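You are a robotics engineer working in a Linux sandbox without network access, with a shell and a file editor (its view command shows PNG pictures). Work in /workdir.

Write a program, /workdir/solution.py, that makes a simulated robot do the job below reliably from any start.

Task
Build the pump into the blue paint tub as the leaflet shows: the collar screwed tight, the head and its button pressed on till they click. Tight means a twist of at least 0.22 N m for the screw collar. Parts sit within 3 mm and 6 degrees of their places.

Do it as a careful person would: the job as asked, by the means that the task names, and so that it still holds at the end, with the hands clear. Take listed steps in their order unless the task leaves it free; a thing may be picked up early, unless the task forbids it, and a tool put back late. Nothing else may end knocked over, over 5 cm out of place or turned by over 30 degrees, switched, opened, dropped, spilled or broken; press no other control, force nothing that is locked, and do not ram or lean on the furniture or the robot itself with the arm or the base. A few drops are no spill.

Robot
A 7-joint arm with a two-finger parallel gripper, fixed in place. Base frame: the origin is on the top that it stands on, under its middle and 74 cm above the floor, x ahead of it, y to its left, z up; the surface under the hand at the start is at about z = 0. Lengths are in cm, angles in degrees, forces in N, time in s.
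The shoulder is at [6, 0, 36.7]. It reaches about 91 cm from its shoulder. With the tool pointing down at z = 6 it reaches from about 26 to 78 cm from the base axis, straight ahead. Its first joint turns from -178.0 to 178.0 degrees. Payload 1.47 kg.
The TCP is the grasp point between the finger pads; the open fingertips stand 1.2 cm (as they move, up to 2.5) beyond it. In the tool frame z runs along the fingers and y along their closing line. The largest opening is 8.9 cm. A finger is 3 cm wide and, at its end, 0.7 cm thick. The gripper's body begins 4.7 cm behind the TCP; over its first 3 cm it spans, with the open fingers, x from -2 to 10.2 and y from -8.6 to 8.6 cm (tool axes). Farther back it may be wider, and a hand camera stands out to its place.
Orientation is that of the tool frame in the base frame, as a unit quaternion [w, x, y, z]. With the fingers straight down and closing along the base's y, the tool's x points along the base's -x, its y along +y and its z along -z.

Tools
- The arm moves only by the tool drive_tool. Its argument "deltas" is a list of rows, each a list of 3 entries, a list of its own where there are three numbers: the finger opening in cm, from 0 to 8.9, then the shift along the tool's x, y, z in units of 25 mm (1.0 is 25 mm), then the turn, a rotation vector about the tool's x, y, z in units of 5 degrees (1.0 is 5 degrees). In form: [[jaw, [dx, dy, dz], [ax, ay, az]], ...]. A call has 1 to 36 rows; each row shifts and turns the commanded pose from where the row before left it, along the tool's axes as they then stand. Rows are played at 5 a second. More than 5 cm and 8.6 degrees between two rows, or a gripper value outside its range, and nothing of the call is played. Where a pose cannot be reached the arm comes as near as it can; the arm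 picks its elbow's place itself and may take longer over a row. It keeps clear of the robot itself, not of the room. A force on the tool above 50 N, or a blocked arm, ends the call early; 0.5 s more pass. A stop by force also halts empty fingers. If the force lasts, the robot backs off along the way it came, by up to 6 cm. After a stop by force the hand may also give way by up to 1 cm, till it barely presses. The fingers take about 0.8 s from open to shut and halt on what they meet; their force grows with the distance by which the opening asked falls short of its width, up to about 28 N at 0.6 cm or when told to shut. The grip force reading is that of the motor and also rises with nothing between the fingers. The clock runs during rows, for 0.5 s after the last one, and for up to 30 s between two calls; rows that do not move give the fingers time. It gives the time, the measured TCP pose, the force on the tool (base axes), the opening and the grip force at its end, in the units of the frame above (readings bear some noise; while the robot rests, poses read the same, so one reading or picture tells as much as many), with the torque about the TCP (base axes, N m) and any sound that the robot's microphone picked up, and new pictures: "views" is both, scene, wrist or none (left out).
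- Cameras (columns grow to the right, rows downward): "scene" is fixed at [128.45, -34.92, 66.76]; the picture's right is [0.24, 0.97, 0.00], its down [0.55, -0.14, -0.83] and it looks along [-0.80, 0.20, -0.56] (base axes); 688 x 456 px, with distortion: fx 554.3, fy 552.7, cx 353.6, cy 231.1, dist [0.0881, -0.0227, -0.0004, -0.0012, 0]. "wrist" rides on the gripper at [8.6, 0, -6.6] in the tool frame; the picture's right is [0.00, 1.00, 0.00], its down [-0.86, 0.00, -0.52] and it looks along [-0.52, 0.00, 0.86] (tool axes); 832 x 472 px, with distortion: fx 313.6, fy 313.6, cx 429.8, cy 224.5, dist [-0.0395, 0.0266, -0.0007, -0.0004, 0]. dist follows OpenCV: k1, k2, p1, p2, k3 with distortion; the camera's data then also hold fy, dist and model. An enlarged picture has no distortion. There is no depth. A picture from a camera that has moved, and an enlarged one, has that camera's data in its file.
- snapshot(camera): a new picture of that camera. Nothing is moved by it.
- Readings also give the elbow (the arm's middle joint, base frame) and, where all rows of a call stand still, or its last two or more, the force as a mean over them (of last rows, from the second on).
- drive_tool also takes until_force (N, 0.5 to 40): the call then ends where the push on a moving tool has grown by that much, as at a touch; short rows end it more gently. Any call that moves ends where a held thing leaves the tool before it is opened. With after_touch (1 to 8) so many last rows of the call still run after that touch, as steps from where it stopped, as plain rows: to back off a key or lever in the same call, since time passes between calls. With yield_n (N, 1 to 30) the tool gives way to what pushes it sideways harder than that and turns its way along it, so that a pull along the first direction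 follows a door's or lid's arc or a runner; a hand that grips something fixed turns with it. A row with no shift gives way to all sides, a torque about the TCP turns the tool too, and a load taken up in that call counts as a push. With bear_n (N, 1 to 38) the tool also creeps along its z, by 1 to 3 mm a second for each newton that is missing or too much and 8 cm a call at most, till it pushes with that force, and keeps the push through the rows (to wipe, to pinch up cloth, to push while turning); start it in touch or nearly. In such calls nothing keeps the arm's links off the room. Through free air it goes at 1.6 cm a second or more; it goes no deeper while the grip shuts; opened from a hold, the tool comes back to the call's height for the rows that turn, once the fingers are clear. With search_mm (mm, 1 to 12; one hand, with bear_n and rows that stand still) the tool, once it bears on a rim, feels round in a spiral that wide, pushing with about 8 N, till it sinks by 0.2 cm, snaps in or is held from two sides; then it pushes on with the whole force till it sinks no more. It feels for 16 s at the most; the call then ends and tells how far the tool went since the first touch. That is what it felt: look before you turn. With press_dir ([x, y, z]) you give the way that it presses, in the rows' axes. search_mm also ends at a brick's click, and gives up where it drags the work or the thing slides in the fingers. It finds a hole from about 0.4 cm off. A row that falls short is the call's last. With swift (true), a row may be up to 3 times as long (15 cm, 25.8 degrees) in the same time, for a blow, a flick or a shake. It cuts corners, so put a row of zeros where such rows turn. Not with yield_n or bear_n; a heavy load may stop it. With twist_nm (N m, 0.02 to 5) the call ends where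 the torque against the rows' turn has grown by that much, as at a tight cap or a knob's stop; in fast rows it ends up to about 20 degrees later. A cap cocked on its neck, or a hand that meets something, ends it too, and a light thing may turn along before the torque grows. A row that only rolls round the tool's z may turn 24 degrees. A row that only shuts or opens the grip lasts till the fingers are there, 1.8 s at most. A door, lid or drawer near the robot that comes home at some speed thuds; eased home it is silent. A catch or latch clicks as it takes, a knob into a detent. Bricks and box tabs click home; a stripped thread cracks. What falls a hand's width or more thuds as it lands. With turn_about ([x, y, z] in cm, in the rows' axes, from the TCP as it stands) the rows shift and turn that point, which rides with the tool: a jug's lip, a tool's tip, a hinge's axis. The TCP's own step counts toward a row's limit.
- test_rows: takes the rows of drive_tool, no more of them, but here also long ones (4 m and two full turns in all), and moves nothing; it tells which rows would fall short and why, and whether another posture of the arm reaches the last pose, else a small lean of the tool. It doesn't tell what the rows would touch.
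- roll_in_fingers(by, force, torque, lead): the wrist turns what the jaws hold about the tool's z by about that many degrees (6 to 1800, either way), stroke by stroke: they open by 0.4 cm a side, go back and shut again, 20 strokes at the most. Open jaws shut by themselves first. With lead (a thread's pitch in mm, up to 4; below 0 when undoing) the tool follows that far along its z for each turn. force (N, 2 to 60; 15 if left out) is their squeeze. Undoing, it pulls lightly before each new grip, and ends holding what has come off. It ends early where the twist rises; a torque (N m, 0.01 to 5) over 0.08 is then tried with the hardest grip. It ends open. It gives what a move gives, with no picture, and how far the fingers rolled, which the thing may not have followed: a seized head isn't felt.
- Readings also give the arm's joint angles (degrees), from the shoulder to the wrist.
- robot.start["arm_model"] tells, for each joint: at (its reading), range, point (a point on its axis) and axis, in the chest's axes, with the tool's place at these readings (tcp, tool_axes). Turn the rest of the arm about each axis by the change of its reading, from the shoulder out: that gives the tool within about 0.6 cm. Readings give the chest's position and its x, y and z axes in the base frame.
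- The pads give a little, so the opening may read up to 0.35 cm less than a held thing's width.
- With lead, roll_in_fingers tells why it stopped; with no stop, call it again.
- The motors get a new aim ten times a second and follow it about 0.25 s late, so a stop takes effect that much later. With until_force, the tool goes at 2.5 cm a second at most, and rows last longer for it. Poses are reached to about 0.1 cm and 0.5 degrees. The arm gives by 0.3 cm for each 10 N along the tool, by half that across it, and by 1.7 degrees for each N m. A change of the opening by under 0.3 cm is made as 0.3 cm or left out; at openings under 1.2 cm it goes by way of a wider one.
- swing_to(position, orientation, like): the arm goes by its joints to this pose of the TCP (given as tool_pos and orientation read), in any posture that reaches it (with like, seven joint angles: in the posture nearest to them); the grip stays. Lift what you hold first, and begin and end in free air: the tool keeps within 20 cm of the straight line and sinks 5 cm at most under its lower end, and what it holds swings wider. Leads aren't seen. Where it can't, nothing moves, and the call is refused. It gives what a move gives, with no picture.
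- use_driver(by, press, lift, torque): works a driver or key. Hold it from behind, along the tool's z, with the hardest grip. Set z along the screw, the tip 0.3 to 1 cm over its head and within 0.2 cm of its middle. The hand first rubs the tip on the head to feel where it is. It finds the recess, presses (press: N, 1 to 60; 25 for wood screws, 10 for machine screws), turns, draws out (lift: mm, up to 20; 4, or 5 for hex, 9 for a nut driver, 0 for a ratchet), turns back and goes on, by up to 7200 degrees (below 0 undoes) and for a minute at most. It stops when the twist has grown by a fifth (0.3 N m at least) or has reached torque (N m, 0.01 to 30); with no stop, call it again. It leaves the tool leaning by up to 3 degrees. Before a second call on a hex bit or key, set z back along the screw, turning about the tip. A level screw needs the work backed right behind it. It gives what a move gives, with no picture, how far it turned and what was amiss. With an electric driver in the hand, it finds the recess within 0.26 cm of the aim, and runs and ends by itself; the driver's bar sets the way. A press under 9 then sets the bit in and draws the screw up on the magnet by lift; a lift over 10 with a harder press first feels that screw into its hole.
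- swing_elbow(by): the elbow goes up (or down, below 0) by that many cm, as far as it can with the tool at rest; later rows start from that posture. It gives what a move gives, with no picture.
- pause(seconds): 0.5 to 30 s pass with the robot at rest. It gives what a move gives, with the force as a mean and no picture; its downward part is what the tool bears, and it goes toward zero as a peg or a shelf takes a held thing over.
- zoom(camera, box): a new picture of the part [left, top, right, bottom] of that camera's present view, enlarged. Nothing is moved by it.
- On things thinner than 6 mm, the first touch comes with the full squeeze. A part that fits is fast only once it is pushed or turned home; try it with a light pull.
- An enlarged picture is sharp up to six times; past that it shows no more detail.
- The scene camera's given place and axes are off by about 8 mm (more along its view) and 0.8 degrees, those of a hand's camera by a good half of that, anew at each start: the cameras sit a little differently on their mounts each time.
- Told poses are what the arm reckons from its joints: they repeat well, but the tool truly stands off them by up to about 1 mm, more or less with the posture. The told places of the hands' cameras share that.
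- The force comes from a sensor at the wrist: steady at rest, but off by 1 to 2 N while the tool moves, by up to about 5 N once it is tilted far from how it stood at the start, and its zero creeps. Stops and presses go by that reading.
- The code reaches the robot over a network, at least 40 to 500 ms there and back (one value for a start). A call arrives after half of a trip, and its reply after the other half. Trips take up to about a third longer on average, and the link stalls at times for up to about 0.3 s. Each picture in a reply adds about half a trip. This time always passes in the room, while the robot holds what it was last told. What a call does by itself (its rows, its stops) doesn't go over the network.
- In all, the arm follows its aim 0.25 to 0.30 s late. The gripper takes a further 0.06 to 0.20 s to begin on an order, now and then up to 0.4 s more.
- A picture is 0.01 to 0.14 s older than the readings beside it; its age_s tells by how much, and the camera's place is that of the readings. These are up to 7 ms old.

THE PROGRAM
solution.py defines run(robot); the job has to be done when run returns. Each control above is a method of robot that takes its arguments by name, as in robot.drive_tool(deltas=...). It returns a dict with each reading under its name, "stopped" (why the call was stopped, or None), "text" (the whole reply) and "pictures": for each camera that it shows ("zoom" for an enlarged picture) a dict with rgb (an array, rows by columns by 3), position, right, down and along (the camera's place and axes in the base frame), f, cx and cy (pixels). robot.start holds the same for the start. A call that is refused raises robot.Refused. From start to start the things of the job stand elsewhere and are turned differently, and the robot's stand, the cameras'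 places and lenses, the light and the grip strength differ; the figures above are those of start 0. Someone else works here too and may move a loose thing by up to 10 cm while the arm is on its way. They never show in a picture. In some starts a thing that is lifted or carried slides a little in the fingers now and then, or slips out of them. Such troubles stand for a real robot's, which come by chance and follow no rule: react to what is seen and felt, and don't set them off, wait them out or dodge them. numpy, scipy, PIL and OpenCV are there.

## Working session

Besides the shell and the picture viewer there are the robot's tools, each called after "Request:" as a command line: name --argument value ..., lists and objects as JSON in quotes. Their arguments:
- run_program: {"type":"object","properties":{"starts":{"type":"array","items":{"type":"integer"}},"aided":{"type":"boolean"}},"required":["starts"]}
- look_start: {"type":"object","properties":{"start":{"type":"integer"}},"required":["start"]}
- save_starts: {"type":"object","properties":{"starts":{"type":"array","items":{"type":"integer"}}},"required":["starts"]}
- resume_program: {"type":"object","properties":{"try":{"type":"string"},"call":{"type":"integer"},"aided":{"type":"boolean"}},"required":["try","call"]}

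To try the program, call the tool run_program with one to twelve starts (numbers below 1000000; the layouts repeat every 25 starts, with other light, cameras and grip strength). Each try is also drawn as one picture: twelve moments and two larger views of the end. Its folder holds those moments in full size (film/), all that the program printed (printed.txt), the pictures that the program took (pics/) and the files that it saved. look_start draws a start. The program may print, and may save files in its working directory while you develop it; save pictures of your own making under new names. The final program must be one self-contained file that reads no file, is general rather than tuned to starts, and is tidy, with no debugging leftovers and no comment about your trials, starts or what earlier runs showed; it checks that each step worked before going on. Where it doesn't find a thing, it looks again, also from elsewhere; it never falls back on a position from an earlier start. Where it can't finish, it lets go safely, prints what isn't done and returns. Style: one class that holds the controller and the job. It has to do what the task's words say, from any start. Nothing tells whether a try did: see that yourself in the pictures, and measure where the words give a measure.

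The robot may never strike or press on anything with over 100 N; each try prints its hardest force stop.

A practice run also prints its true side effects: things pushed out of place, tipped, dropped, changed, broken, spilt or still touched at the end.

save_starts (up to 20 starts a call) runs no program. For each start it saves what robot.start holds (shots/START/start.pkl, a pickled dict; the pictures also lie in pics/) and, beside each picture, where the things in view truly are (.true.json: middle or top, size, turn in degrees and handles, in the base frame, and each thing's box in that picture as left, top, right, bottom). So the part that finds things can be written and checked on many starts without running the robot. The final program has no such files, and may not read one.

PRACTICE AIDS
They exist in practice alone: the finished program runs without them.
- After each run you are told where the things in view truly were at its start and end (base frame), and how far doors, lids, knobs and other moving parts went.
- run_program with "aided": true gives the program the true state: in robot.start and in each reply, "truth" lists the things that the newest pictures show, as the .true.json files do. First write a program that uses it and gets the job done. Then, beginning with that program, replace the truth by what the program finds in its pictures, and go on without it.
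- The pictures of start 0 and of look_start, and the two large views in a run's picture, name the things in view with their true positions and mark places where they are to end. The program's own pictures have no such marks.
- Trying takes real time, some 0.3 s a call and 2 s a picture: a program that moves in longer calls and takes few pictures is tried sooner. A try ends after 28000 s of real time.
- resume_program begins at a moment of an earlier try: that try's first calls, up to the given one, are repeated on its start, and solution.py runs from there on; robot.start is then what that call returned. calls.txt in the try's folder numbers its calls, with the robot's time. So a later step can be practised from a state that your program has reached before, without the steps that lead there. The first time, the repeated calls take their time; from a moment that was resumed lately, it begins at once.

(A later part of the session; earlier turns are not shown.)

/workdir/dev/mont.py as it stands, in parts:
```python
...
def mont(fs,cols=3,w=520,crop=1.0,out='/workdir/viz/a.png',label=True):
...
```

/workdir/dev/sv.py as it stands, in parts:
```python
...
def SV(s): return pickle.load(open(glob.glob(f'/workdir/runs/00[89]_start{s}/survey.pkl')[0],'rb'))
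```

```bash
cd /workdir; ls; ls dev; cat dev/p0_head.py dev/p1_geo.py dev/p2_shapes.py dev/p3_class.py
```

```text
dev
pics
runs
shots
solution.py
start0
viz
__pycache__
build.py
d1.py
d2.py
fit0.py
gv.py
kin0.py
lib.py
mont.py
mounts.pkl
p0_head.py
p1_geo.py
p2_shapes.py
p3_class.py
p5_see.py
pump.py
survey0.py
sv.py
t1.py
"""Builds the paint pump into the blue tub, in the order of the leaflet.

Lengths are in cm, angles in degrees and forces in N. A pose is a 4 x 4 matrix in the base frame.
A part's own frame has its origin under its middle and its z along its axis, upward as it is built in.
"""
import itertools

import cv2
import numpy as np
from scipy.spatial.transform import Rotation

UP = np.array([0.0, 0.0, 1.0])


def unit(v):
    return v / np.maximum(np.linalg.norm(v, axis=-1, keepdims=True), 1e-12)


def pose(shift=(0, 0, 0), turn=(0, 0, 0)):
    """The pose that turns by a rotation vector (degrees) and then shifts."""
    matrix = np.eye(4)
    matrix[:3, :3] = Rotation.from_rotvec(np.radians(np.asarray(turn, float))).as_matrix()
    matrix[:3, 3] = shift
    return matrix


def spin(angle):
    return pose(turn=(0, 0, angle))


def raised(frame, height):
    return pose((0, 0, height)) @ frame


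def moved(frame, points):
    """Points of a frame (or of many frames) in the outer frame."""
    return points @ np.swapaxes(frame[..., :3, :3], -1, -2) + frame[..., None, :3, 3]


def turn_between(first, second):
    """The rotation vector (degrees, outer axes) that takes the first frame's axes to the second's."""
    change = second[..., :3, :3] @ np.swapaxes(first[..., :3, :3], -1, -2)
    return np.degrees(Rotation.from_matrix(change).as_rotvec())


def heading(vector):
    return np.degrees(np.arctan2(vector[..., 1], vector[..., 0]))


def wrapped(angle):
    return (angle + 180) % 360 - 180


def level(angle):
    return np.array([np.cos(np.radians(angle)), np.sin(np.radians(angle)), 0.0])


def hand_frame(yaw, tilt, place=(0, 0, 0)):
    """The tool pointing down with its camera toward yaw; a tilt above 0 lifts the camera's side."""
    return pose(place, (0, 0, yaw)) @ pose(turn=(0, -tilt, 0)) @ pose(turn=(180, 0, 0))


def lathe(profile, frame=None, smooth=()):
    """A solid of revolution from its (radius, height) outline; smooth lists corners that show no edge."""
    profile = np.array(profile, float)
    size = np.round((profile.max(0) + [1, 2]) / GRAIN).astype(int)
    inside = np.zeros(size[::-1], np.uint8)
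    cv2.fillPoly(inside, [np.round((profile + [0, 1]) / GRAIN * 16).astype(np.int32)], 1, shift=4)
    depth = cv2.distanceTransform(1 - inside, cv2.DIST_L2, 5) - cv2.distanceTransform(inside, cv2.DIST_L2, 5)
    return dict(profile=profile, smooth=smooth, depth=depth * GRAIN, frame=pose() if frame is None else frame)


def rod(radius, length, frame):
    return lathe([(0, 0), (radius, 0), (radius, length), (0, length)], frame)


def prism(section, half):
    """A convex (y, z) outline, counterclockwise, drawn out from x = -half to half."""
    section = np.array(section, float)
    side = unit(np.roll(section, -1, 0) - section)
    return dict(section=section, half=half, normals=side[:, ::-1] * [1, -1], frame=pose())


def slab(half, y_from, y_to, z_from, z_to):
    return prism([(y_from, z_from), (y_to, z_from), (y_to, z_to), (y_from, z_to)], half)


def tube(outer, inner, length, y):
    return lathe([(0, 0), (outer, 0), (outer, length), (inner, length), (inner, 0.1), (0, 0.1)], pose((0, y, PLATE)))


GRAIN = 0.025
PLATE = 0.8
SHAPES = {
    "tub": [lathe([(0, 0), (7, 0), (7, 11.2), (6.4, 12.3), (2.15, 13.2), (2.15, 15), (1.65, 15), (1.65, 2), (0, 2)],
                  smooth=(1, 4, 7))],
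    "barrel": [lathe([(0, 0), (0.48, 0), (0.6, 0.25), (0.6, 4.45), (1.1, 4.95), (1.1, 6.05), (1.45, 6.65),
                      (1.45, 13.48), (2.1, 13.48), (2.1, 13.9), (1.2, 13.9), (1.2, 6.7), (0, 6.7)], smooth=(2, 11))],
    "ball": [lathe([(0.65 * np.sin(a), 0.65 - 0.65 * np.cos(a)) for a in np.linspace(0, np.pi, 13)])],
    "spring": [lathe([(0.82, 0), (1.02, 0), (1.02, 3.92), (0.82, 3.92), (0.82, 0)], smooth=(0, 4))],
    "piston": [lathe([(0, 0), (0.95, 0), (1.1, 0.15), (1.1, 1.45), (0.6, 1.45), (0.6, 8.35), (0.45, 8.53), (0, 8.53)],
                     smooth=(1, 4, 5))],
    "bush": [lathe([(0.65, 0), (0.97, 0), (1.14, 0.25), (1.14, 1.2), (1.85, 1.2), (1.85, 2), (0.65, 2), (0.65, 0)],
                   smooth=(2, 7))],
    "collar": [lathe([(2.25, 0), (2.7, 0), (2.7, 3), (0.74, 3), (0.74, 2.7), (2.25, 2.7), (2.25, 0)],
                     smooth=(4, 5, 6))],
    "sleeve": [lathe([(0.67, 0), (1.2, 0), (1.2, 2.6), (0.67, 2.6), (0.67, 0)], smooth=(4,))],
    "head": [lathe([(0, 1.4), (0.65, 1.4), (0.65, 0), (1.2, 0), (1.2, 1.8), (1.9, 1.8), (1.9, 3.6), (1.02, 3.6),
                    (1.02, 2.9), (0, 2.9)], smooth=(1,)),
             rod(0.5, 5.2, pose((1.8, 0, 2.65), (0, 91, 0))), rod(0.48, 1.5, pose((7.0, 0, 2.5), (0, 145, 0)))],
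    "button": [lathe([(0, 0), (0.95, 0), (0.95, 0.7), (1.5, 0.7), (1.5, 1.41), (1.2, 1.7), (0, 1.7)])],
    "well rack": [slab(3.5, -11.5, 11.5, 0, PLATE), tube(1.15, 0.7, 4.0, 8), tube(1.7, 1.25, 1.2, 0),
                  tube(0.9, 0.4, 0.7, -8)],
    "peg rack": [slab(3.5, -11.5, 11.5, 0, PLATE), rod(0.55, 4.5, pose((0, 8, PLATE))),
                 rod(0.55, 1.2, pose((0, 0, PLATE))), rod(0.75, 1.2, pose((0, -8, PLATE)))],
    "leaflet": [prism([(-9.65, 0.3), (-9.15, 0), (5.9, 26.2), (5.4, 26.5)], 21), slab(18, -9, 9.65, 0, 0.3)],
    "stand": [slab(14, -15, 15, 7, 10)],
}


class PumpBuilder:
    def __init__(self, robot):
        self.mounts = {"wrist": pose(), "scene": pose()}
```

```bash
cd /workdir; cat dev/p5_see.py; cat dev/lib.py; cat dev/build.py; cat dev/sv.py; cat dev/mont.py; cat dev/t1.py
```

```text
    # Shapes

    @staticmethod
    def distance(shape, points):
        """The distance of points (in the shape's frame) from the shape; below 0 inside it."""
        least = np.inf
        for piece in shape:
            local = (points - piece["frame"][:3, 3]) @ piece["frame"][:3, :3]
            if "profile" in piece:
                rows, columns = piece["depth"].shape
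                radius, height = np.hypot(local[..., 0], local[..., 1]), local[..., 2]
                column = np.minimum(radius / GRAIN + 0.5, columns - 1).astype(int)
                row = np.clip((height + 1) / GRAIN + 0.5, 0, rows - 1).astype(int)
                widest, top = piece["profile"].max(0)
                boxed = np.hypot(np.maximum(radius - widest, 0), np.maximum(abs(height - top / 2) - top / 2, 0))
                gap = np.where(boxed > 0, np.maximum(boxed, piece["depth"][row, column]), piece["depth"][row, column])
            else:
                across = (local[..., 1:] @ piece["normals"].T - (piece["section"] * piece["normals"]).sum(1)).max(-1)
                along = abs(local[..., 0]) - piece["half"]
                gap = np.where((across > 0) & (along > 0), np.hypot(across, along), np.maximum(across, along))
            least = np.minimum(least, gap)
        return least

    @staticmethod
    def placed(shape, frame):
        return [dict(piece, frame=frame @ piece["frame"]) for piece in shape]

    @staticmethod
    def skin(piece, count=24):
        """Rings of points round a piece, one ring for each corner of its outline (prisms: one ring in all)."""
        if "profile" in piece:
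            angle = np.linspace(0, 2 * np.pi, count, endpoint=False)
            radius, height = piece["profile"].T[:, :, None]
            rings = np.stack([radius * np.cos(angle), radius * np.sin(angle), height + 0 * angle], -1)
        else:
            rings = np.array([[(x, y, z) for y, z in piece["section"]] for x in (-piece["half"], piece["half"])])
        return moved(piece["frame"], rings)

    def middle(self, shape):
        """The centre and the radius of a ball round the shape."""
        points = np.vstack([self.skin(piece, 8).reshape(-1, 3) for piece in shape])
        centre = (points.min(0) + points.max(0)) / 2
        return centre, np.linalg.norm(points - centre, axis=1).max()

    def outline(self, shape, eye, screens=()):
        """Points on the edges of a placed shape that an eye sees past the screens, and the edges' directions."""
        points, ways = [], []

        def line(frame, start, end, gap):
            count = int(np.clip(np.linalg.norm(end - start) / gap, 2, 40))
            points.append(moved(frame, start + np.outer((np.arange(count) + 0.5) / count, end - start)))
            ways.append(np.tile(frame[:3, :3] @ unit(end - start), (count, 1)))

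        def circle(frame, radius, height):
            angle = np.linspace(0, 2 * np.pi, int(np.clip(30 * radius, 24, 90)), endpoint=False)
            points.append(moved(frame, level_ring(angle) * radius + UP * height))
            ways.append(level_ring(angle + np.pi / 2) @ frame[:3, :3].T)

        def level_ring(angle):
            return np.stack([np.cos(angle), np.sin(angle), 0 * angle], -1)

        for piece in shape:
            frame = piece["frame"]
            if "section" in piece:
                left, right = self.skin(dict(piece, frame=pose()))
                for k in range(len(left)):
                    for start, end in ((left[k], right[k]), (left[k], left[k - 1]), (right[k], right[k - 1])):
                        if np.linalg.norm(end - start) > 1:
                            line(frame, start, end, 0.6)
            elif piece["profile"] is SHAPES["ball"][0]["profile"]:
                centre = moved(frame, 0.65 * UP)[0]
                circle(self.pointing(centre, eye - centre), 0.65, 0.02)
            else:
                x, y, z = (eye - frame[:3, 3]) @ frame[:3, :3]
                profile = piece["profile"]
                for k, (radius, height) in enumerate(profile):
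                    if radius > 0 and k not in piece["smooth"]:
                        circle(frame, radius, height)
                    out, rise = profile[min(k + 1, len(profile) - 1)] - profile[k]
                    grazing = (rise * radius + out * (z - height)) / (rise * np.hypot(x, y) + 1e-9)
                    if rise > 0.2 and abs(grazing) < 1:
                        for way in level_ring(np.arctan2(y, x) + np.array([1, -1]) * np.arccos(grazing)):
                            line(frame, way * radius + UP * height, way * (radius + out) + UP * (height + rise), 0.2)
        points, ways = np.vstack(points), np.vstack(ways)
        rays = unit(eye - points)[:, None]
        near = points[:, None] + rays * np.r_[0.08:1:0.08, 1:4:0.2, 4:16:0.6][:, None]
        seen = self.distance(shape, near).min(1) > -0.03
        if len(screens):
            far = points[:, None] + (eye - points)[:, None] * np.linspace(0, 0.93, 90)[1:, None] ** 2
            seen &= self.distance(screens, far).min(1) > -0.03
        return points[seen], ways[seen]

    @staticmethod
    def pointing(origin, axis):
        """A frame with its z along the axis and its x level."""
        axis = unit(axis)
        side = unit(np.cross(UP, axis)) if abs(axis[2]) < 0.99999 else np.array([1.0, 0, 0])
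        frame = pose(origin)
        frame[:3, :3] = np.stack([side, np.cross(axis, side), axis], 1)
        return frame

    # Pictures

    def view_of(self, camera, picture):
        left, _, right = np.linalg.svd(np.array([picture["right"], picture["down"], picture["along"]]).T)
        told = pose(picture["position"])
        told[:3, :3] = left @ right
        smooth = cv2.GaussianBlur(np.asarray(picture["rgb"], np.float32), (0, 0), 0.9)
        return dict(camera=camera, told=told, f=picture["f"], centre=np.array([picture["cx"], picture["cy"]]),
                    rgb=smooth, tone=np.sqrt(smooth + 8) * 24, fingers=[])

    def lens(self, view):
        return view["told"] @ self.mounts[view["camera"]]

    def project(self, view, points):
        lens = self.lens(view)
        local = (points - lens[:3, 3]) @ lens[:3, :3]
        return local[..., :2] / np.maximum(local[..., 2:], 0.5) * view["f"] + view["centre"]

    def cast(self, view, pixels, height):
        """Where the rays through pixels meet the level plane at a height."""
        lens = self.lens(view)
        flat = (np.asarray(pixels, float) - view["centre"]) / view["f"]
        rays = flat @ lens[:3, :2].T + lens[:3, 2]
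        return lens[:3, 3] + rays * (height - lens[2, 3]) / np.minimum(rays[..., 2:], -1e-3)

    def scale(self, view, point):
        """Pixels to the cm at a point."""
        lens = self.lens(view)
        return view["f"] / max((point - lens[:3, 3]) @ lens[:3, 2], 0.5)

    @staticmethod
    def sample(image, pixels):
        pixels = np.asarray(pixels, np.float32)
        return cv2.remap(image, pixels[..., 0], pixels[..., 1], cv2.INTER_LINEAR, borderMode=cv2.BORDER_REPLICATE)

    @staticmethod
    def within(view, pixels, border=3):
        return np.all((pixels > border) & (pixels < np.array(view["rgb"].shape[1::-1]) - 1 - border), -1)

    def silhouette(self, view, shape, size=None, origin=(0, 0)):
        """The pixels that a placed shape covers."""
        mask = np.zeros(size or view["rgb"].shape[:2], np.uint8)
        lens = self.lens(view)
        for piece in shape:
            rings = self.skin(piece)
            for pair in zip(rings, rings[1:]):
                points = np.vstack(pair)
                depth = (points - lens[:3, 3]) @ lens[:3, 2] - 1
                ahead, behind = points[depth > 0], points[depth <= 0]
                if len(ahead) and len(behind):
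                    share = depth[depth > 0, None] / (depth[depth > 0, None] - depth[depth <= 0])
                    cuts = ahead[:, None] + (behind - ahead[:, None]) * share[..., None]
                    ahead = np.vstack([ahead, cuts.reshape(-1, 3)])
                if len(ahead):
                    corners = np.round((self.project(view, ahead) - origin) * 8).astype(np.int32)
                    cv2.fillConvexPoly(mask, cv2.convexHull(corners), 1, shift=3)
        return mask > 0

    def edge_points(self, view, shape, screens):
        """The shape's edge points in a picture: in space, in pixels, and their normals in pixels."""
        points, ways = self.outline(shape, self.lens(view)[:3, 3], list(screens) + view["fingers"])
        pixels = self.project(view, points)
        along = unit(self.project(view, points + 0.01 * ways) - pixels)
        keep = self.within(view, pixels)
        return points[keep], pixels[keep], along[keep, ::-1] * [1, -1]

    def nearest_edges(self, view, pixels, normals, reach):
        """How far along each normal the picture has an edge, and how plain that edge is (0 to 1)."""
        steps = np.arange(-reach - 1.5, reach + 1.51, 0.5)
        line = pixels[:, None] + normals[:, None] * steps[:, None]
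        side = normals[:, None, ::-1] * [1.5, -1.5]
        tones = sum(self.sample(view["tone"], line + k * side) for k in (-1, 0, 1)) / 3
        slope, steps = np.linalg.norm(tones[:, 2:] - tones[:, :-2], axis=2), steps[2:-2]
        before, here, after = slope[:, :-2], slope[:, 1:-1], slope[:, 2:]
        merit = np.sqrt(here) * ((here >= before) & (here >= after)) * np.exp(-0.6 * (steps / reach) ** 2)
        best = np.arange(len(pixels)), merit.argmax(1)
        bend = np.minimum(before[best] - 2 * here[best] + after[best], -1e-6)
        offset = steps[best[1]] + np.clip(0.25 * (before[best] - after[best]) / bend, -0.5, 0.5)
        return offset, np.clip((here[best] - 2.5) / 5, 0, 1) * (merit[best] > 0)

    def best_shift(self, view, pixels, normals, reach):
        """The shift (pixels) that lays the edge points best on the picture's edges."""
        step = max(1.0, reach / 14)
        tone = cv2.GaussianBlur(view["tone"], (0, 0), 0.6 * step)
        slopes = [cv2.Sobel(tone, cv2.CV_32F, *order) * step / 8 for order in ((1, 0), (0, 1))]
        span = np.arange(-np.ceil(reach / step), np.ceil(reach / step) + 1) * step
        shifts = np.array([s for s in itertools.product(span, span) if np.hypot(*s) <= reach + step])
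        thin = slice(None, None, len(pixels) // 200 + 1)
        spots = pixels[thin, None] + shifts
        across = sum(self.sample(slope, spots) * normals[thin, k, None, None] for k, slope in enumerate(slopes))
        return shifts[np.tanh(np.linalg.norm(across, axis=2) / 14).mean(0).argmax()]

    def fit(self, shape, frame, views, play, slack=0.5, screens=(), axes=np.eye(3), mount_play=None):
        """Lays a shape on the edges in the views, from a guess at its pose.

        play tells how far the guess may be off in its three shifts and three turns (along axes), and slack how far
        off it may look in a picture. With mount_play the camera's mount is corrected too. Returns the pose and the
        share of the shape's edges that the pictures show there.
        """
        own_centre = self.middle(shape)[0]
        weight = 1 / np.r_[play, np.zeros(6) if mount_play is None else mount_play].clip(1e-5) ** 2
        total, support = np.zeros(12), 0.0
        for reach in ([None] if slack else []) + [0.25, 0.15, 0.08, 0.05, 0.04]:
            centre = moved(frame, own_centre)[0]
            rows, misses, trusts, hits = [], [], [], []
            for view in views:
                points, pixels, normals = self.edge_points(view, self.placed(shape, frame), screens)
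                if len(points) < 8:
                    continue
                lens, scale = self.lens(view), self.scale(view, centre)
                if reach is None:
                    offset, trust = normals @ self.best_shift(view, pixels, normals, slack * scale), np.ones(len(points))
                else:
                    offset, trust = self.nearest_edges(view, pixels, normals, max(2.0, reach * scale))
                    hits.append(trust * (abs(offset) < max(1.0, 0.03 * scale)))
                local = (points - lens[:3, 3]) @ lens[:3, :3]
                pull = np.c_[normals, -(normals * local[:, :2]).sum(1) / local[:, 2]] * view["f"] / local[:, 2:] / scale
                push = pull @ lens[:3, :3].T
                rows.append(np.c_[push @ axes, np.radians(np.cross(points - centre, push)) @ axes,
                                  -pull, -np.radians(np.cross(local, pull))])
                misses.append(offset / scale)
                trusts.append(trust)
            if not rows:
                return frame, 0.0
            rows, misses, trusts = np.vstack(rows), np.concatenate(misses), np.concatenate(trusts)
            step = np.zeros(12)
            for round_ in range(5):
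                width = (reach or 1) * (1 if round_ == 0 else 0.35)
                trust = trusts / (1 + ((misses - rows @ step) / width) ** 2) / (0.04 + (reach or 0.3) / 2) ** 2
                step = np.linalg.solve((rows.T * trust) @ rows + np.diag(weight), rows.T @ (trust * misses) - weight * total)
            total += step
            frame = pose(centre + axes @ step[:3], axes @ step[3:6]) @ pose(-centre) @ frame
            if mount_play is not None:
                self.mounts[views[0]["camera"]] = self.mounts[views[0]["camera"]] @ pose(step[6:9], step[9:])
            support = float(np.concatenate(hits).mean()) if hits else 0.0
        return frame, support
import numpy as np, json, pickle, cv2
from scipy.spatial.transform import Rotation as Ro
np.set_printoptions(precision=3,suppress=True,linewidth=160)
def unit(v): v=np.asarray(v,float); return v/np.linalg.norm(v,axis=-1,keepdims=True)
def rot(v): return Ro.from_rotvec(v).as_matrix()
def q2R(q): return Ro.from_quat([q[1],q[2],q[3],q[0]]).as_matrix()
def R2q(R): x,y,z,w=Ro.from_matrix(R).as_quat(); return [float(w),float(x),float(y),float(z)]
def toolR(yaw,tilt=0):
    # x of the tool (camera side) heads along yaw; tilt>0 lifts the camera side, fingers point toward yaw
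    a=np.radians(yaw); x=np.array([np.cos(a),np.sin(a),0]); z=np.array([0,0,-1.]); t=np.radians(tilt)
    x2=x*np.cos(t)-z*np.sin(t); z2=z*np.cos(t)+x*np.sin(t)
    return np.stack([x2,np.cross(z2,x2),z2],1)
CAM=np.array([8.6,0,-6.6]); CAMR=np.array([[0,1,0],[-.856,0,-.517],[-.517,0,.856]])
class Dev:
    def __init__(s,robot):
        s.r=robot; s.last=robot.start; s.jaw=min(8.9,robot.start['gripper_width']+.02); s.sync(); s.truth={}; s.note(robot.start)
    def note(s,r):
        for x in r.get('truth',[]) or []: s.truth[x['name']]=x
        if 'tool_pos' in r: s.last=r
        return r
    def sync(s): s.p=np.array(s.last['tool_pos']); s.R=q2R(s.last['orientation'])
    def rows(s,p,R,step=4,ang=8,jaw=None):
        if jaw is not None: s.jaw=jaw
        w=Ro.from_matrix(s.R.T@R).as_rotvec(); n=int(max(1,np.ceil(np.linalg.norm(p-s.p)/step),np.ceil(np.degrees(np.linalg.norm(w))/ang)))
        out=[]
        for i in range(n):
            Ri=s.R@rot(w*i/n)
            out.append([s.jaw,(Ri.T@(p-s.p)/n/2.5).tolist(),(np.degrees(w)/n/5).tolist()])
        return out
    def go(s,p,R=None,step=4,ang=8,jaw=None,**k):
        p=np.array(p,float); R=s.R if R is None else R
        rows=s.rows(p,R,step,ang,jaw)
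        for i in range(0,len(rows),36):
            r=s.note(s.r.drive_tool(deltas=rows[i:i+36],**k))
            if r['stopped']: s.sync(); return r
        s.p,s.R=p,R
        return r
    def grip(s,w,n=2):
        s.jaw=w; return s.note(s.r.drive_tool(deltas=[[w,[0,0,0],[0,0,0]]]*n))
    def swing(s,p,R,like=None):
        if like is None:
            a=np.degrees(np.arctan2(p[1],p[0]-6)); y=np.degrees(np.arctan2(R[1,1],R[0,1]))+90
            like=[a,-10,0,110,0,60,(a-y+180)%360-180]
        r=s.note(s.r.swing_to(position=[float(x) for x in p],orientation=R2q(R),like=[float(x) for x in like])); s.p,s.R=np.array(p,float),R; return r
    def zoom(s,P,rad,cam='wrist',name=None):
        if cam=='wrist':
            c=s.p+s.R@CAM; A=CAMR@s.R.T; f,cx,cy,W,H=313.6,429.8,224.5,832,472
        else:
            d=s.r.start['pictures']['scene'] if not hasattr(s,'scene') else s.scene; c=d['position']; A=np.array([d['right'],d['down'],d['along']]); f,cx,cy,W,H=d['f'],d['cx'],d['cy'],688,456
        v=A@(np.array(P)-c); u=f*v[:2]/v[2]+[cx,cy]; h=max(f*rad/v[2],H/12); w=h*W/H
        box=[int(max(0,u[0]-w)),int(max(0,u[1]-h)),int(min(W,u[0]+w)),int(min(H,u[1]+h))]
        r=s.note(s.r.zoom(camera=cam,box=box)); pic=r['pictures']['zoom']
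        if name: pickle.dump(dict(pic=pic,p=s.p,R=s.R,truth=s.truth,last={k:v for k,v in s.last.items() if k!='pictures'}),open(name+'.pkl','wb'))
        return pic
    def say(s,tag=''):
        l=s.last; print(tag,'t',l['time_s'],'p',l['tool_pos'],'err',np.array(l['tool_pos'])-s.p,'q',l['joint angles'],'F',l['force'],'T',l['torque'],'w',l['gripper_width'],l['finger_force'],'stop',l['stopped'],
            [x for x in l['text'].split('\n') if not x.startswith(('time_s','tool_pos','orient','force','torque','gripper_w','finger_f','joint','elbow','chest'))])
import glob
src=''.join(open(f).read() for f in sorted(glob.glob('/workdir/dev/p[0-9]*_*.py')))
open('/workdir/dev/pump.py','w').write(src)
import glob, pickle
def SV(s): return pickle.load(open(glob.glob(f'/workdir/runs/00[89]_start{s}/survey.pkl')[0],'rb'))
import sys, cv2, numpy as np, pickle, os
def load(f):
    if f.endswith('.pkl'): return pickle.load(open(f,'rb'))['pic']['rgb'][:,:,::-1].copy()
    return cv2.imread(f)
def mont(fs,cols=3,w=520,crop=1.0,out='/workdir/viz/a.png',label=True):
    ims=[]
    for f in fs:
        im=load(f) if isinstance(f,str) else f
        H,W=im.shape[:2]; c=int(W*(1-crop)/2); im=im[:,c:W-c]
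        im=cv2.resize(im,(w,int(round(im.shape[0]*w/im.shape[1]))),interpolation=cv2.INTER_AREA)
        if label and isinstance(f,str): cv2.putText(im,os.path.basename(f)[:-4],(4,14),0,.5,(0,255,255),1)
        ims.append(im)
    h=max(i.shape[0] for i in ims); ims=[cv2.copyMakeBorder(i,0,h-i.shape[0],0,0,0) for i in ims]
    while len(ims)%cols: ims.append(np.zeros_like(ims[0]))
    cv2.imwrite(out,np.vstack([np.hstack(ims[i:i+cols]) for i in range(0,len(ims),cols)]))
if __name__=='__main__': mont(sys.argv[4:],int(sys.argv[1]),int(sys.argv[2]),float(sys.argv[3]))
exec(open('/workdir/dev/build.py').read())
from pump import *
from sv import SV
from mont import mont
import time,pickle
np.set_printoptions(precision=2,suppress=True,linewidth=160)
M={}
for s in range(20):
    d=SV(s); b=PumpBuilder(None); t=d['truth']['blue paint tub']['centre']
    vs=[b.view_of('wrist',v['pic']) for v in d['views'] if v['kind']=='tub']
    t0=time.time()
    F,sup=b.fit(SHAPES['tub'],pose((t[0]+.5,t[1],0)),vs,[2,2,.15,0,0,0],2.0,mount_play=[.5]*3+[.5]*3)
    F,sup2=b.fit(SHAPES['tub'],F,vs,[2,2,.15,0,0,0],0,mount_play=[.5]*3+[.5]*3)
    m=b.mounts['wrist']; M[s]=(m,F)
    each=[b.fit(SHAPES['tub'],F,[v],[1,1,1,0,0,0],0)[0][:3,3]-F[:3,3] for v in vs]
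    print(s,F[:3,3]-[t[0],t[1],0],round(sup,2),round(sup2,2),m[:3,3],turn_between(np.eye(4),m),'per view mm',np.std(each,0)*10,round(time.time()-t0,1))
pickle.dump(M,open('mounts.pkl','wb'))
```

View /workdir/start0/pics/000_scene.png

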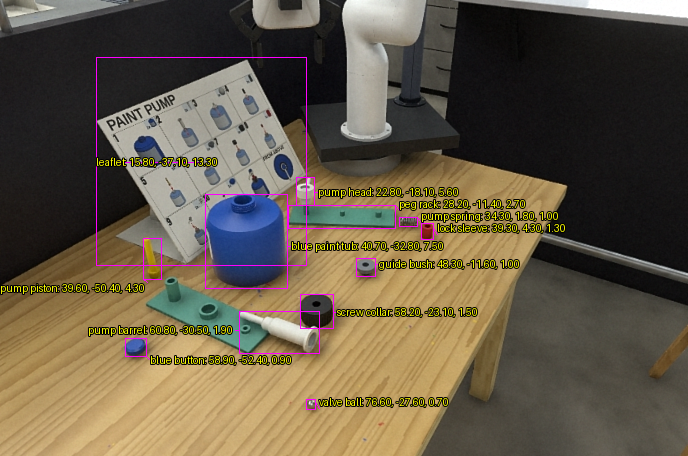

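```bash
cd /workdir/dev; cat survey0.py; python -c "
from sv import SV
from mont import mont
d=SV(2)
mont([v['pic']['rgb'][:,:,::-1].copy() for v in d['views'] if v['kind']!='tub'],3,560)
for k,v in d['truth'].items(): print(v)
"
```

```text
import sys; sys.path.insert(0,'/workdir/dev')
from lib import *
def run(robot):
    d=Dev(robot)
    d.go(d.p+[0,0,6])
    tub=np.array(d.truth['blue paint tub']['centre']); az=np.degrees(np.arctan2(tub[1],tub[0]-6))
    out=[]
    def at(a,r,z): return np.array([6+r*np.cos(np.radians(a)),r*np.sin(np.radians(a)),z])
    def shot(box,kind):
        robot.pause(seconds=.5)
        out.append(dict(kind=kind,pic=d.note(robot.zoom(camera='wrist',box=box))['pictures']['zoom'],p=d.p,R=d.R))
    for da,r,t in [(-40,46,10),(-30,56,35),(0,56,35),(0,46,10),(45,46,10),(30,56,35)]:
        R=toolR(az+da,t); d.swing(at(az+da,r,52)-R@CAM,R); shot([183,0,677,280],'survey')
    for y,t in [(-120,15),(-60,0),(0,25),(60,0),(120,15)]:
        R=toolR(az+y,t)
        try: d.swing(np.array([tub[0],tub[1],32])+(R[:,0]*[1,1,0])*(0 if t else 6),R)
        except robot.Refused as e: print(e); continue
        robot.pause(seconds=.5)
        out.append(dict(kind='tub',pic=d.zoom(tub+[0,0,5],8),p=d.p,R=d.R))
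    out.append(dict(kind='scene',pic=d.note(robot.zoom(camera='scene',box=[0,0,688,456]))['pictures']['zoom'],q=d.last['joint angles']))
    pickle.dump(dict(views=out,truth=d.truth),open('survey.pkl','wb'))
{'name': 'blue paint tub', 'centre': [44.3, 24.0, 7.5], 'size': [14.0, 14.0, 15.0], 'yaw': 4.0, 'tilt': 0, 'foot_top_z': [0.0, 15.0]}
{'name': 'pump barrel', 'centre': [48.5, 41.0, 1.5], 'size': [4.2, 4.2, 13.9], 'yaw': 93.0, 'tilt': 85, 'foot_top_z': [-1.3, 4.2]}
{'name': 'valve ball', 'centre': [31.3, 19.2, 0.7], 'size': [1.3, 1.3, 1.3], 'yaw': 38.0, 'tilt': 0, 'foot_top_z': [0.0, 1.3]}
{'name': 'pump spring', 'centre': [51.4, 37.4, 2.0], 'size': [2.1, 2.1, 4.0], 'yaw': 47.0, 'tilt': 0, 'foot_top_z': [0.0, 4.0]}
{'name': 'pump piston', 'centre': [37.2, 36.6, 4.3], 'size': [2.2, 2.2, 8.5], 'yaw': -3.0, 'tilt': 0, 'foot_top_z': [0.0, 8.5]}
{'name': 'guide bush', 'centre': [63.1, 28.1, 1.8], 'size': [3.7, 3.7, 2.0], 'yaw': -33.0, 'tilt': 0, 'foot_top_z': [0.8, 2.8]}
{'name': 'lock sleeve', 'centre': [56.6, 14.5, 1.3], 'size': [2.4, 2.4, 2.6], 'yaw': 171.0, 'tilt': 0, 'foot_top_z': [0.0, 2.6]}
{'name': 'screw collar', 'centre': [18.9, 11.2, 1.5], 'size': [5.4, 5.4, 3.0], 'yaw': -15.0, 'tilt': 0, 'foot_top_z': [0.0, 3.0]}
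{'name': 'pump head', 'centre': [71.1, 33.4, 5.6], 'size': [3.8, 10.1, 3.6], 'yaw': 76.0, 'tilt': 3, 'foot_top_z': [3.5, 7.6]}
{'name': 'blue button', 'centre': [13.4, 45.8, 0.9], 'size': [3.0, 3.0, 1.7], 'yaw': 41.0, 'tilt': 0, 'foot_top_z': [0.0, 1.7]}
{'name': 'peg rack', 'centre': [66.0, 26.4, 2.7], 'size': [7.0, 23.0, 5.3], 'yaw': -14.0, 'tilt': 0, 'foot_top_z': [0.0, 5.3]}
{'name': 'leaflet', 'centre': [44.2, 55.7, 13.3], 'size': [42.0, 19.3, 26.5], 'yaw': 1.0, 'tilt': 0, 'foot_top_z': [0.0, 26.5]}
{'name': 'well rack', 'centre': [23.0, 31.0, 2.4], 'size': [7.0, 23.0, 4.8], 'yaw': 0.0, 'tilt': 0, 'foot_top_z': [0.0, 4.8]}
```

View /workdir/viz/a.png

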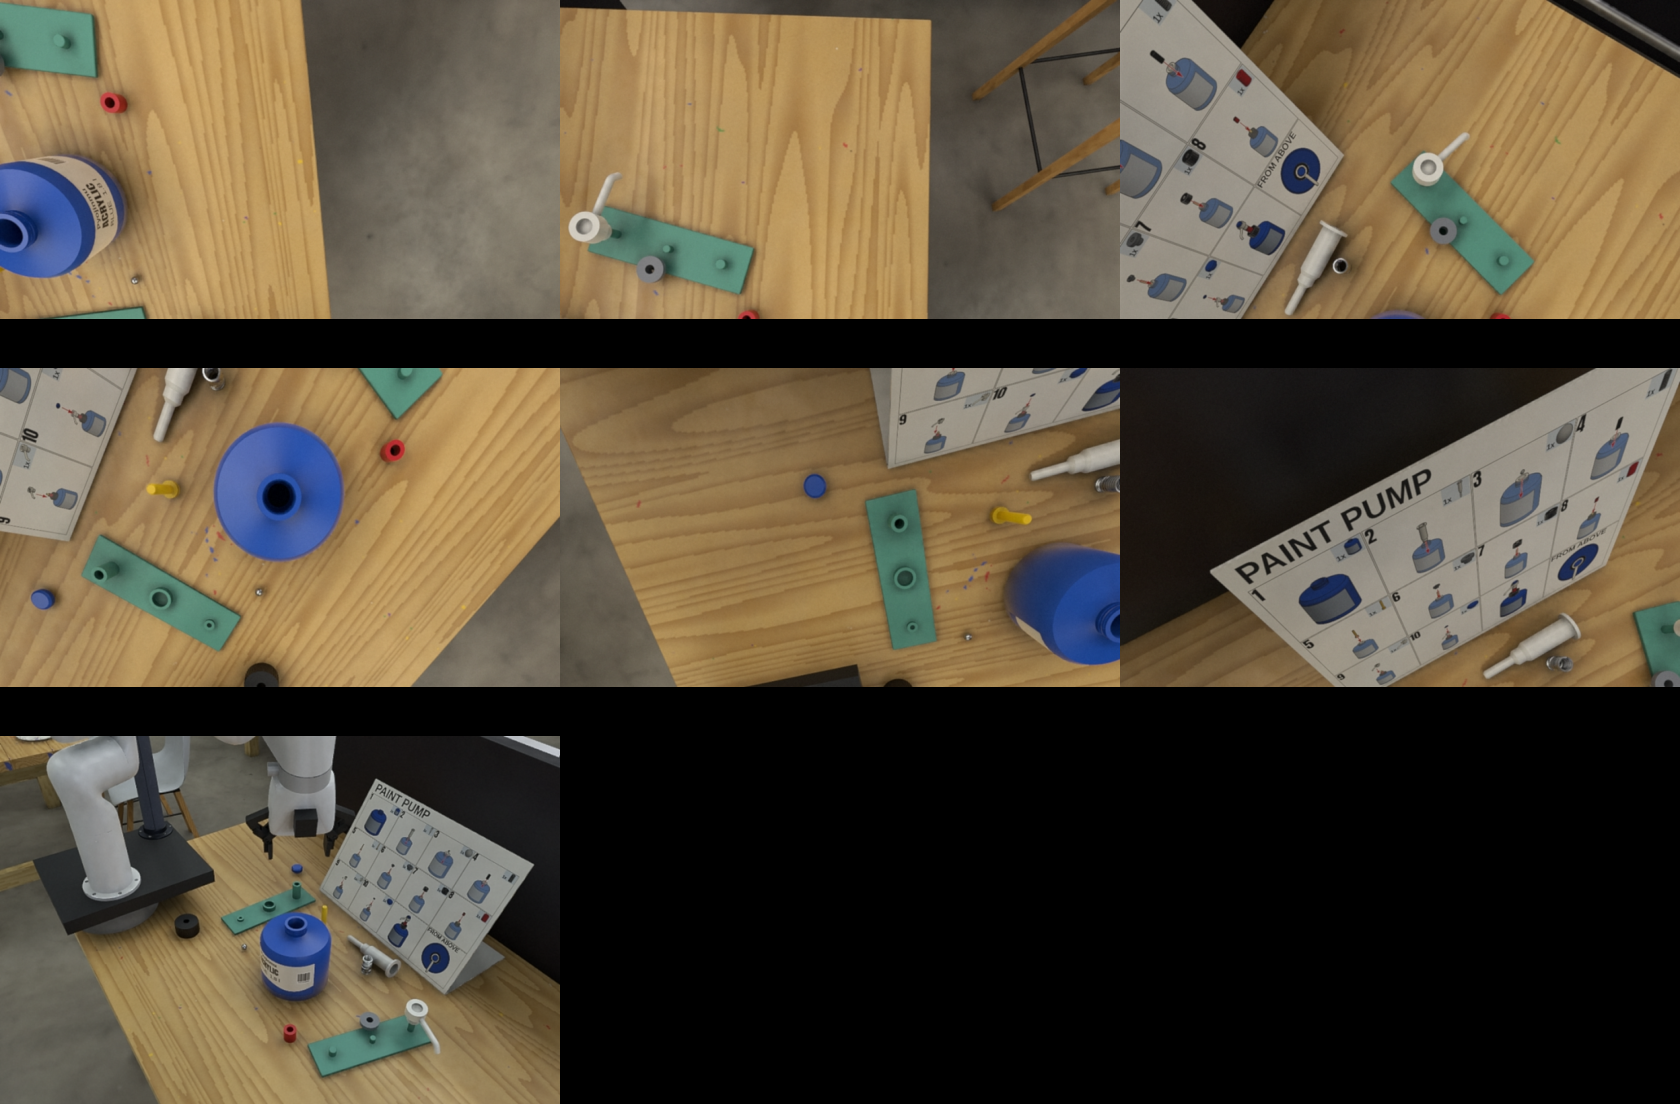

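```bash
cd /workdir/dev; python -c "
from sv import SV
import numpy as np
for s in range(20):
    d=SV(s); t=d['truth']
    print(s,' '.join('%s(%.0f,%.0f)'%(k.split()[-1][:4] if 'rack' not in k else k[:4],*v['centre'][:2]) for k,v in sorted(t.items())), 'bar yaw',t['pump barrel']['yaw'],t['pump barrel']['tilt'],'tub yaw',t['blue paint tub']['yaw'])
"; cat kin0.py | head -60
```

```text
0 butt(59,-52) tub(41,-33) bush(48,-12) char(0,-81) leaf(16,-37) slee(39,4) peg (28,-11) barr(61,-30) head(23,-18) pist(40,-50) spri(34,2) coll(58,-23) ball(77,-28) well(54,-41) bar yaw 139.0 89 tub yaw -64.0
1 butt(18,32) tub(52,23) bush(52,42) leaf(48,58) slee(74,9) peg (70,26) barr(28,47) head(74,33) pist(34,16) spri(84,29) coll(17,48) ball(19,25) well(28,31) bar yaw 85.0 85 tub yaw 56.0
2 butt(13,46) tub(44,24) bush(63,28) leaf(44,56) slee(57,14) peg (66,26) barr(48,41) head(71,33) pist(37,37) spri(51,37) coll(19,11) ball(31,19) well(23,31) bar yaw 93.0 85 tub yaw 4.0
3 butt(51,37) tub(48,21) bush(70,14) leaf(48,58) slee(62,44) peg (67,29) barr(20,46) head(70,37) pist(33,14) spri(71,44) coll(43,37) ball(58,37) well(28,31) bar yaw 157.0 85 tub yaw -173.0
4 butt(33,43) tub(42,32) bush(44,20) leaf(43,58) slee(76,23) peg (67,26) barr(30,32) head(70,34) pist(30,15) spri(53,22) coll(11,36) ball(12,30) well(23,31) bar yaw -178.0 85 tub yaw -7.0
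5 butt(37,49) tub(30,31) bush(31,8) leaf(57,39) slee(26,-4) peg (30,17) barr(14,39) head(39,15) pist(20,72) spri(42,44) coll(14,62) ball(33,44) well(31,57) bar yaw 158.0 85 tub yaw -178.0
6 butt(36,15) tub(54,16) bush(40,31) leaf(45,57) slee(65,3) peg (73,31) barr(47,40) head(78,38) pist(22,40) spri(57,33) coll(10,24) ball(39,3) well(28,31) bar yaw 69.0 85 tub yaw 153.0
7 butt(25,21) tub(41,12) bush(68,24) leaf(41,55) slee(71,32) peg (58,31) barr(36,31) head(61,39) pist(9,43) spri(53,17) coll(2,36) ball(25,32) well(18,31) bar yaw 9.0 85 tub yaw 84.0
8 butt(54,-1) tub(57,-17) bush(73,-36) leaf(76,5) slee(61,-5) peg (68,-27) barr(37,-5) head(76,-23) pist(35,17) spri(70,-25) coll(41,-15) ball(28,3) well(42,2) bar yaw -10.0 90 tub yaw 38.0
9 butt(8,40) tub(42,36) bush(75,31) leaf(43,58) slee(86,15) peg (65,31) barr(39,14) head(67,39) pist(12,45) spri(56,31) coll(31,18) ball(40,22) well(23,31) bar yaw 176.0 85 tub yaw 148.0
10 butt(18,-9) tub(54,-12) bush(71,-30) leaf(60,9) slee(51,-36) peg (62,-25) barr(27,-10) head(70,-22) pist(40,-17) spri(76,-18) coll(41,-7) ball(29,6) well(35,2) bar yaw 142.0 80 tub yaw -45.0
11 butt(42,22) tub(62,-9) bush(73,-40) leaf(70,11) slee(48,-10) peg (68,-27) barr(28,6) head(76,-25) pist(32,-14) spri(57,-24) coll(46,2) ball(47,28) well(38,6) bar yaw -27.0 85 tub yaw 44.0
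12 butt(24,-5) tub(58,-7) bush(79,-28) leaf(78,3) slee(82,-21) peg (66,-20) barr(36,-9) head(73,-16) pist(46,0) spri(40,-34) coll(45,-16) ball(27,4) well(38,6) bar yaw -21.0 85 tub yaw 137.0
13 butt(18,12) tub(45,18) bush(53,-10) leaf(48,43) slee(75,-0) peg (69,18) barr(58,24) head(72,26) pist(31,19) spri(50,-2) coll(27,27) ball(58,8) well(29,10) bar yaw -178.0 85 tub yaw -7.0
14 butt(39,31) tub(38,16) bush(45,33) leaf(43,48) slee(43,3) peg (66,19) barr(55,25) head(70,27) pist(50,11) spri(73,18) coll(13,32) ball(30,30) well(23,21) bar yaw -149.0 85 tub yaw 61.0
15 butt(34,13) tub(50,-16) bush(62,-10) leaf(72,7) slee(67,-34) peg (67,-25) barr(35,-7) head(74,-21) pist(26,9) spri(41,-5) coll(50,4) ball(41,3) well(38,4) bar yaw -134.0 80 tub yaw -52.0
16 butt(7,28) tub(48,31) bush(74,22) leaf(43,52) slee(66,12) peg (63,26) barr(2,34) head(66,34) pist(22,22) spri(50,10) coll(43,12) ball(35,14) well(25,26) bar yaw -67.0 85 tub yaw -152.0
17 butt(32,26) tub(45,8) bush(46,29) leaf(52,52) slee(42,21) peg (70,26) barr(24,11) head(71,34) pist(24,23) spri(54,30) coll(14,41) ball(39,37) well(23,28) bar yaw -93.0 85 tub yaw -89.0
18 butt(37,18) tub(42,30) bush(55,32) leaf(43,58) slee(78,14) peg (67,33) barr(31,43) head(67,41) pist(13,51) spri(55,21) coll(44,8) ball(6,30) well(23,31) bar yaw 62.0 85 tub yaw -5.0
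19 butt(9,27) tub(44,21) bush(75,16) char(38,82) swit(28,75) leaf(48,43) slee(58,19) peg (67,16) barr(43,-3) head(70,24) pist(60,23) spri(74,39) coll(17,16) ball(20,29) well(28,16) bar yaw -177.0 85 tub yaw 148.0
import numpy as np, pickle
from scipy.spatial.transform import Rotation as Ro
def fk_model(m,q):
    R=np.eye(3);t=np.zeros(3); pts=[];axs=[]
    for p,a,q0,qq in zip(m['point'],m['axis'],m['at'],q):
        p=np.array(p);a=np.array(a)/np.linalg.norm(a)
        pts.append(R@p+t);axs.append(R@a)
        r=Ro.from_rotvec(a*np.radians(qq-q0)).as_matrix()
        t=R@(p-r@p)+t;R=R@r
    return R@np.array(m['tcp'])+t,R@np.array(m['tool_axes']).T,np.array(pts),np.array(axs)
np.set_printoptions(precision=3,suppress=True)
for s in (0,1,5,10):
    m=pickle.load(open(f'shots/{s}/start.pkl','rb'))['arm_model']
    p,R,pts,axs=fk_model(m,np.zeros(7))
    print(s,p,R.ravel()); 
    if s<2: print(np.hstack([pts,axs]))
```

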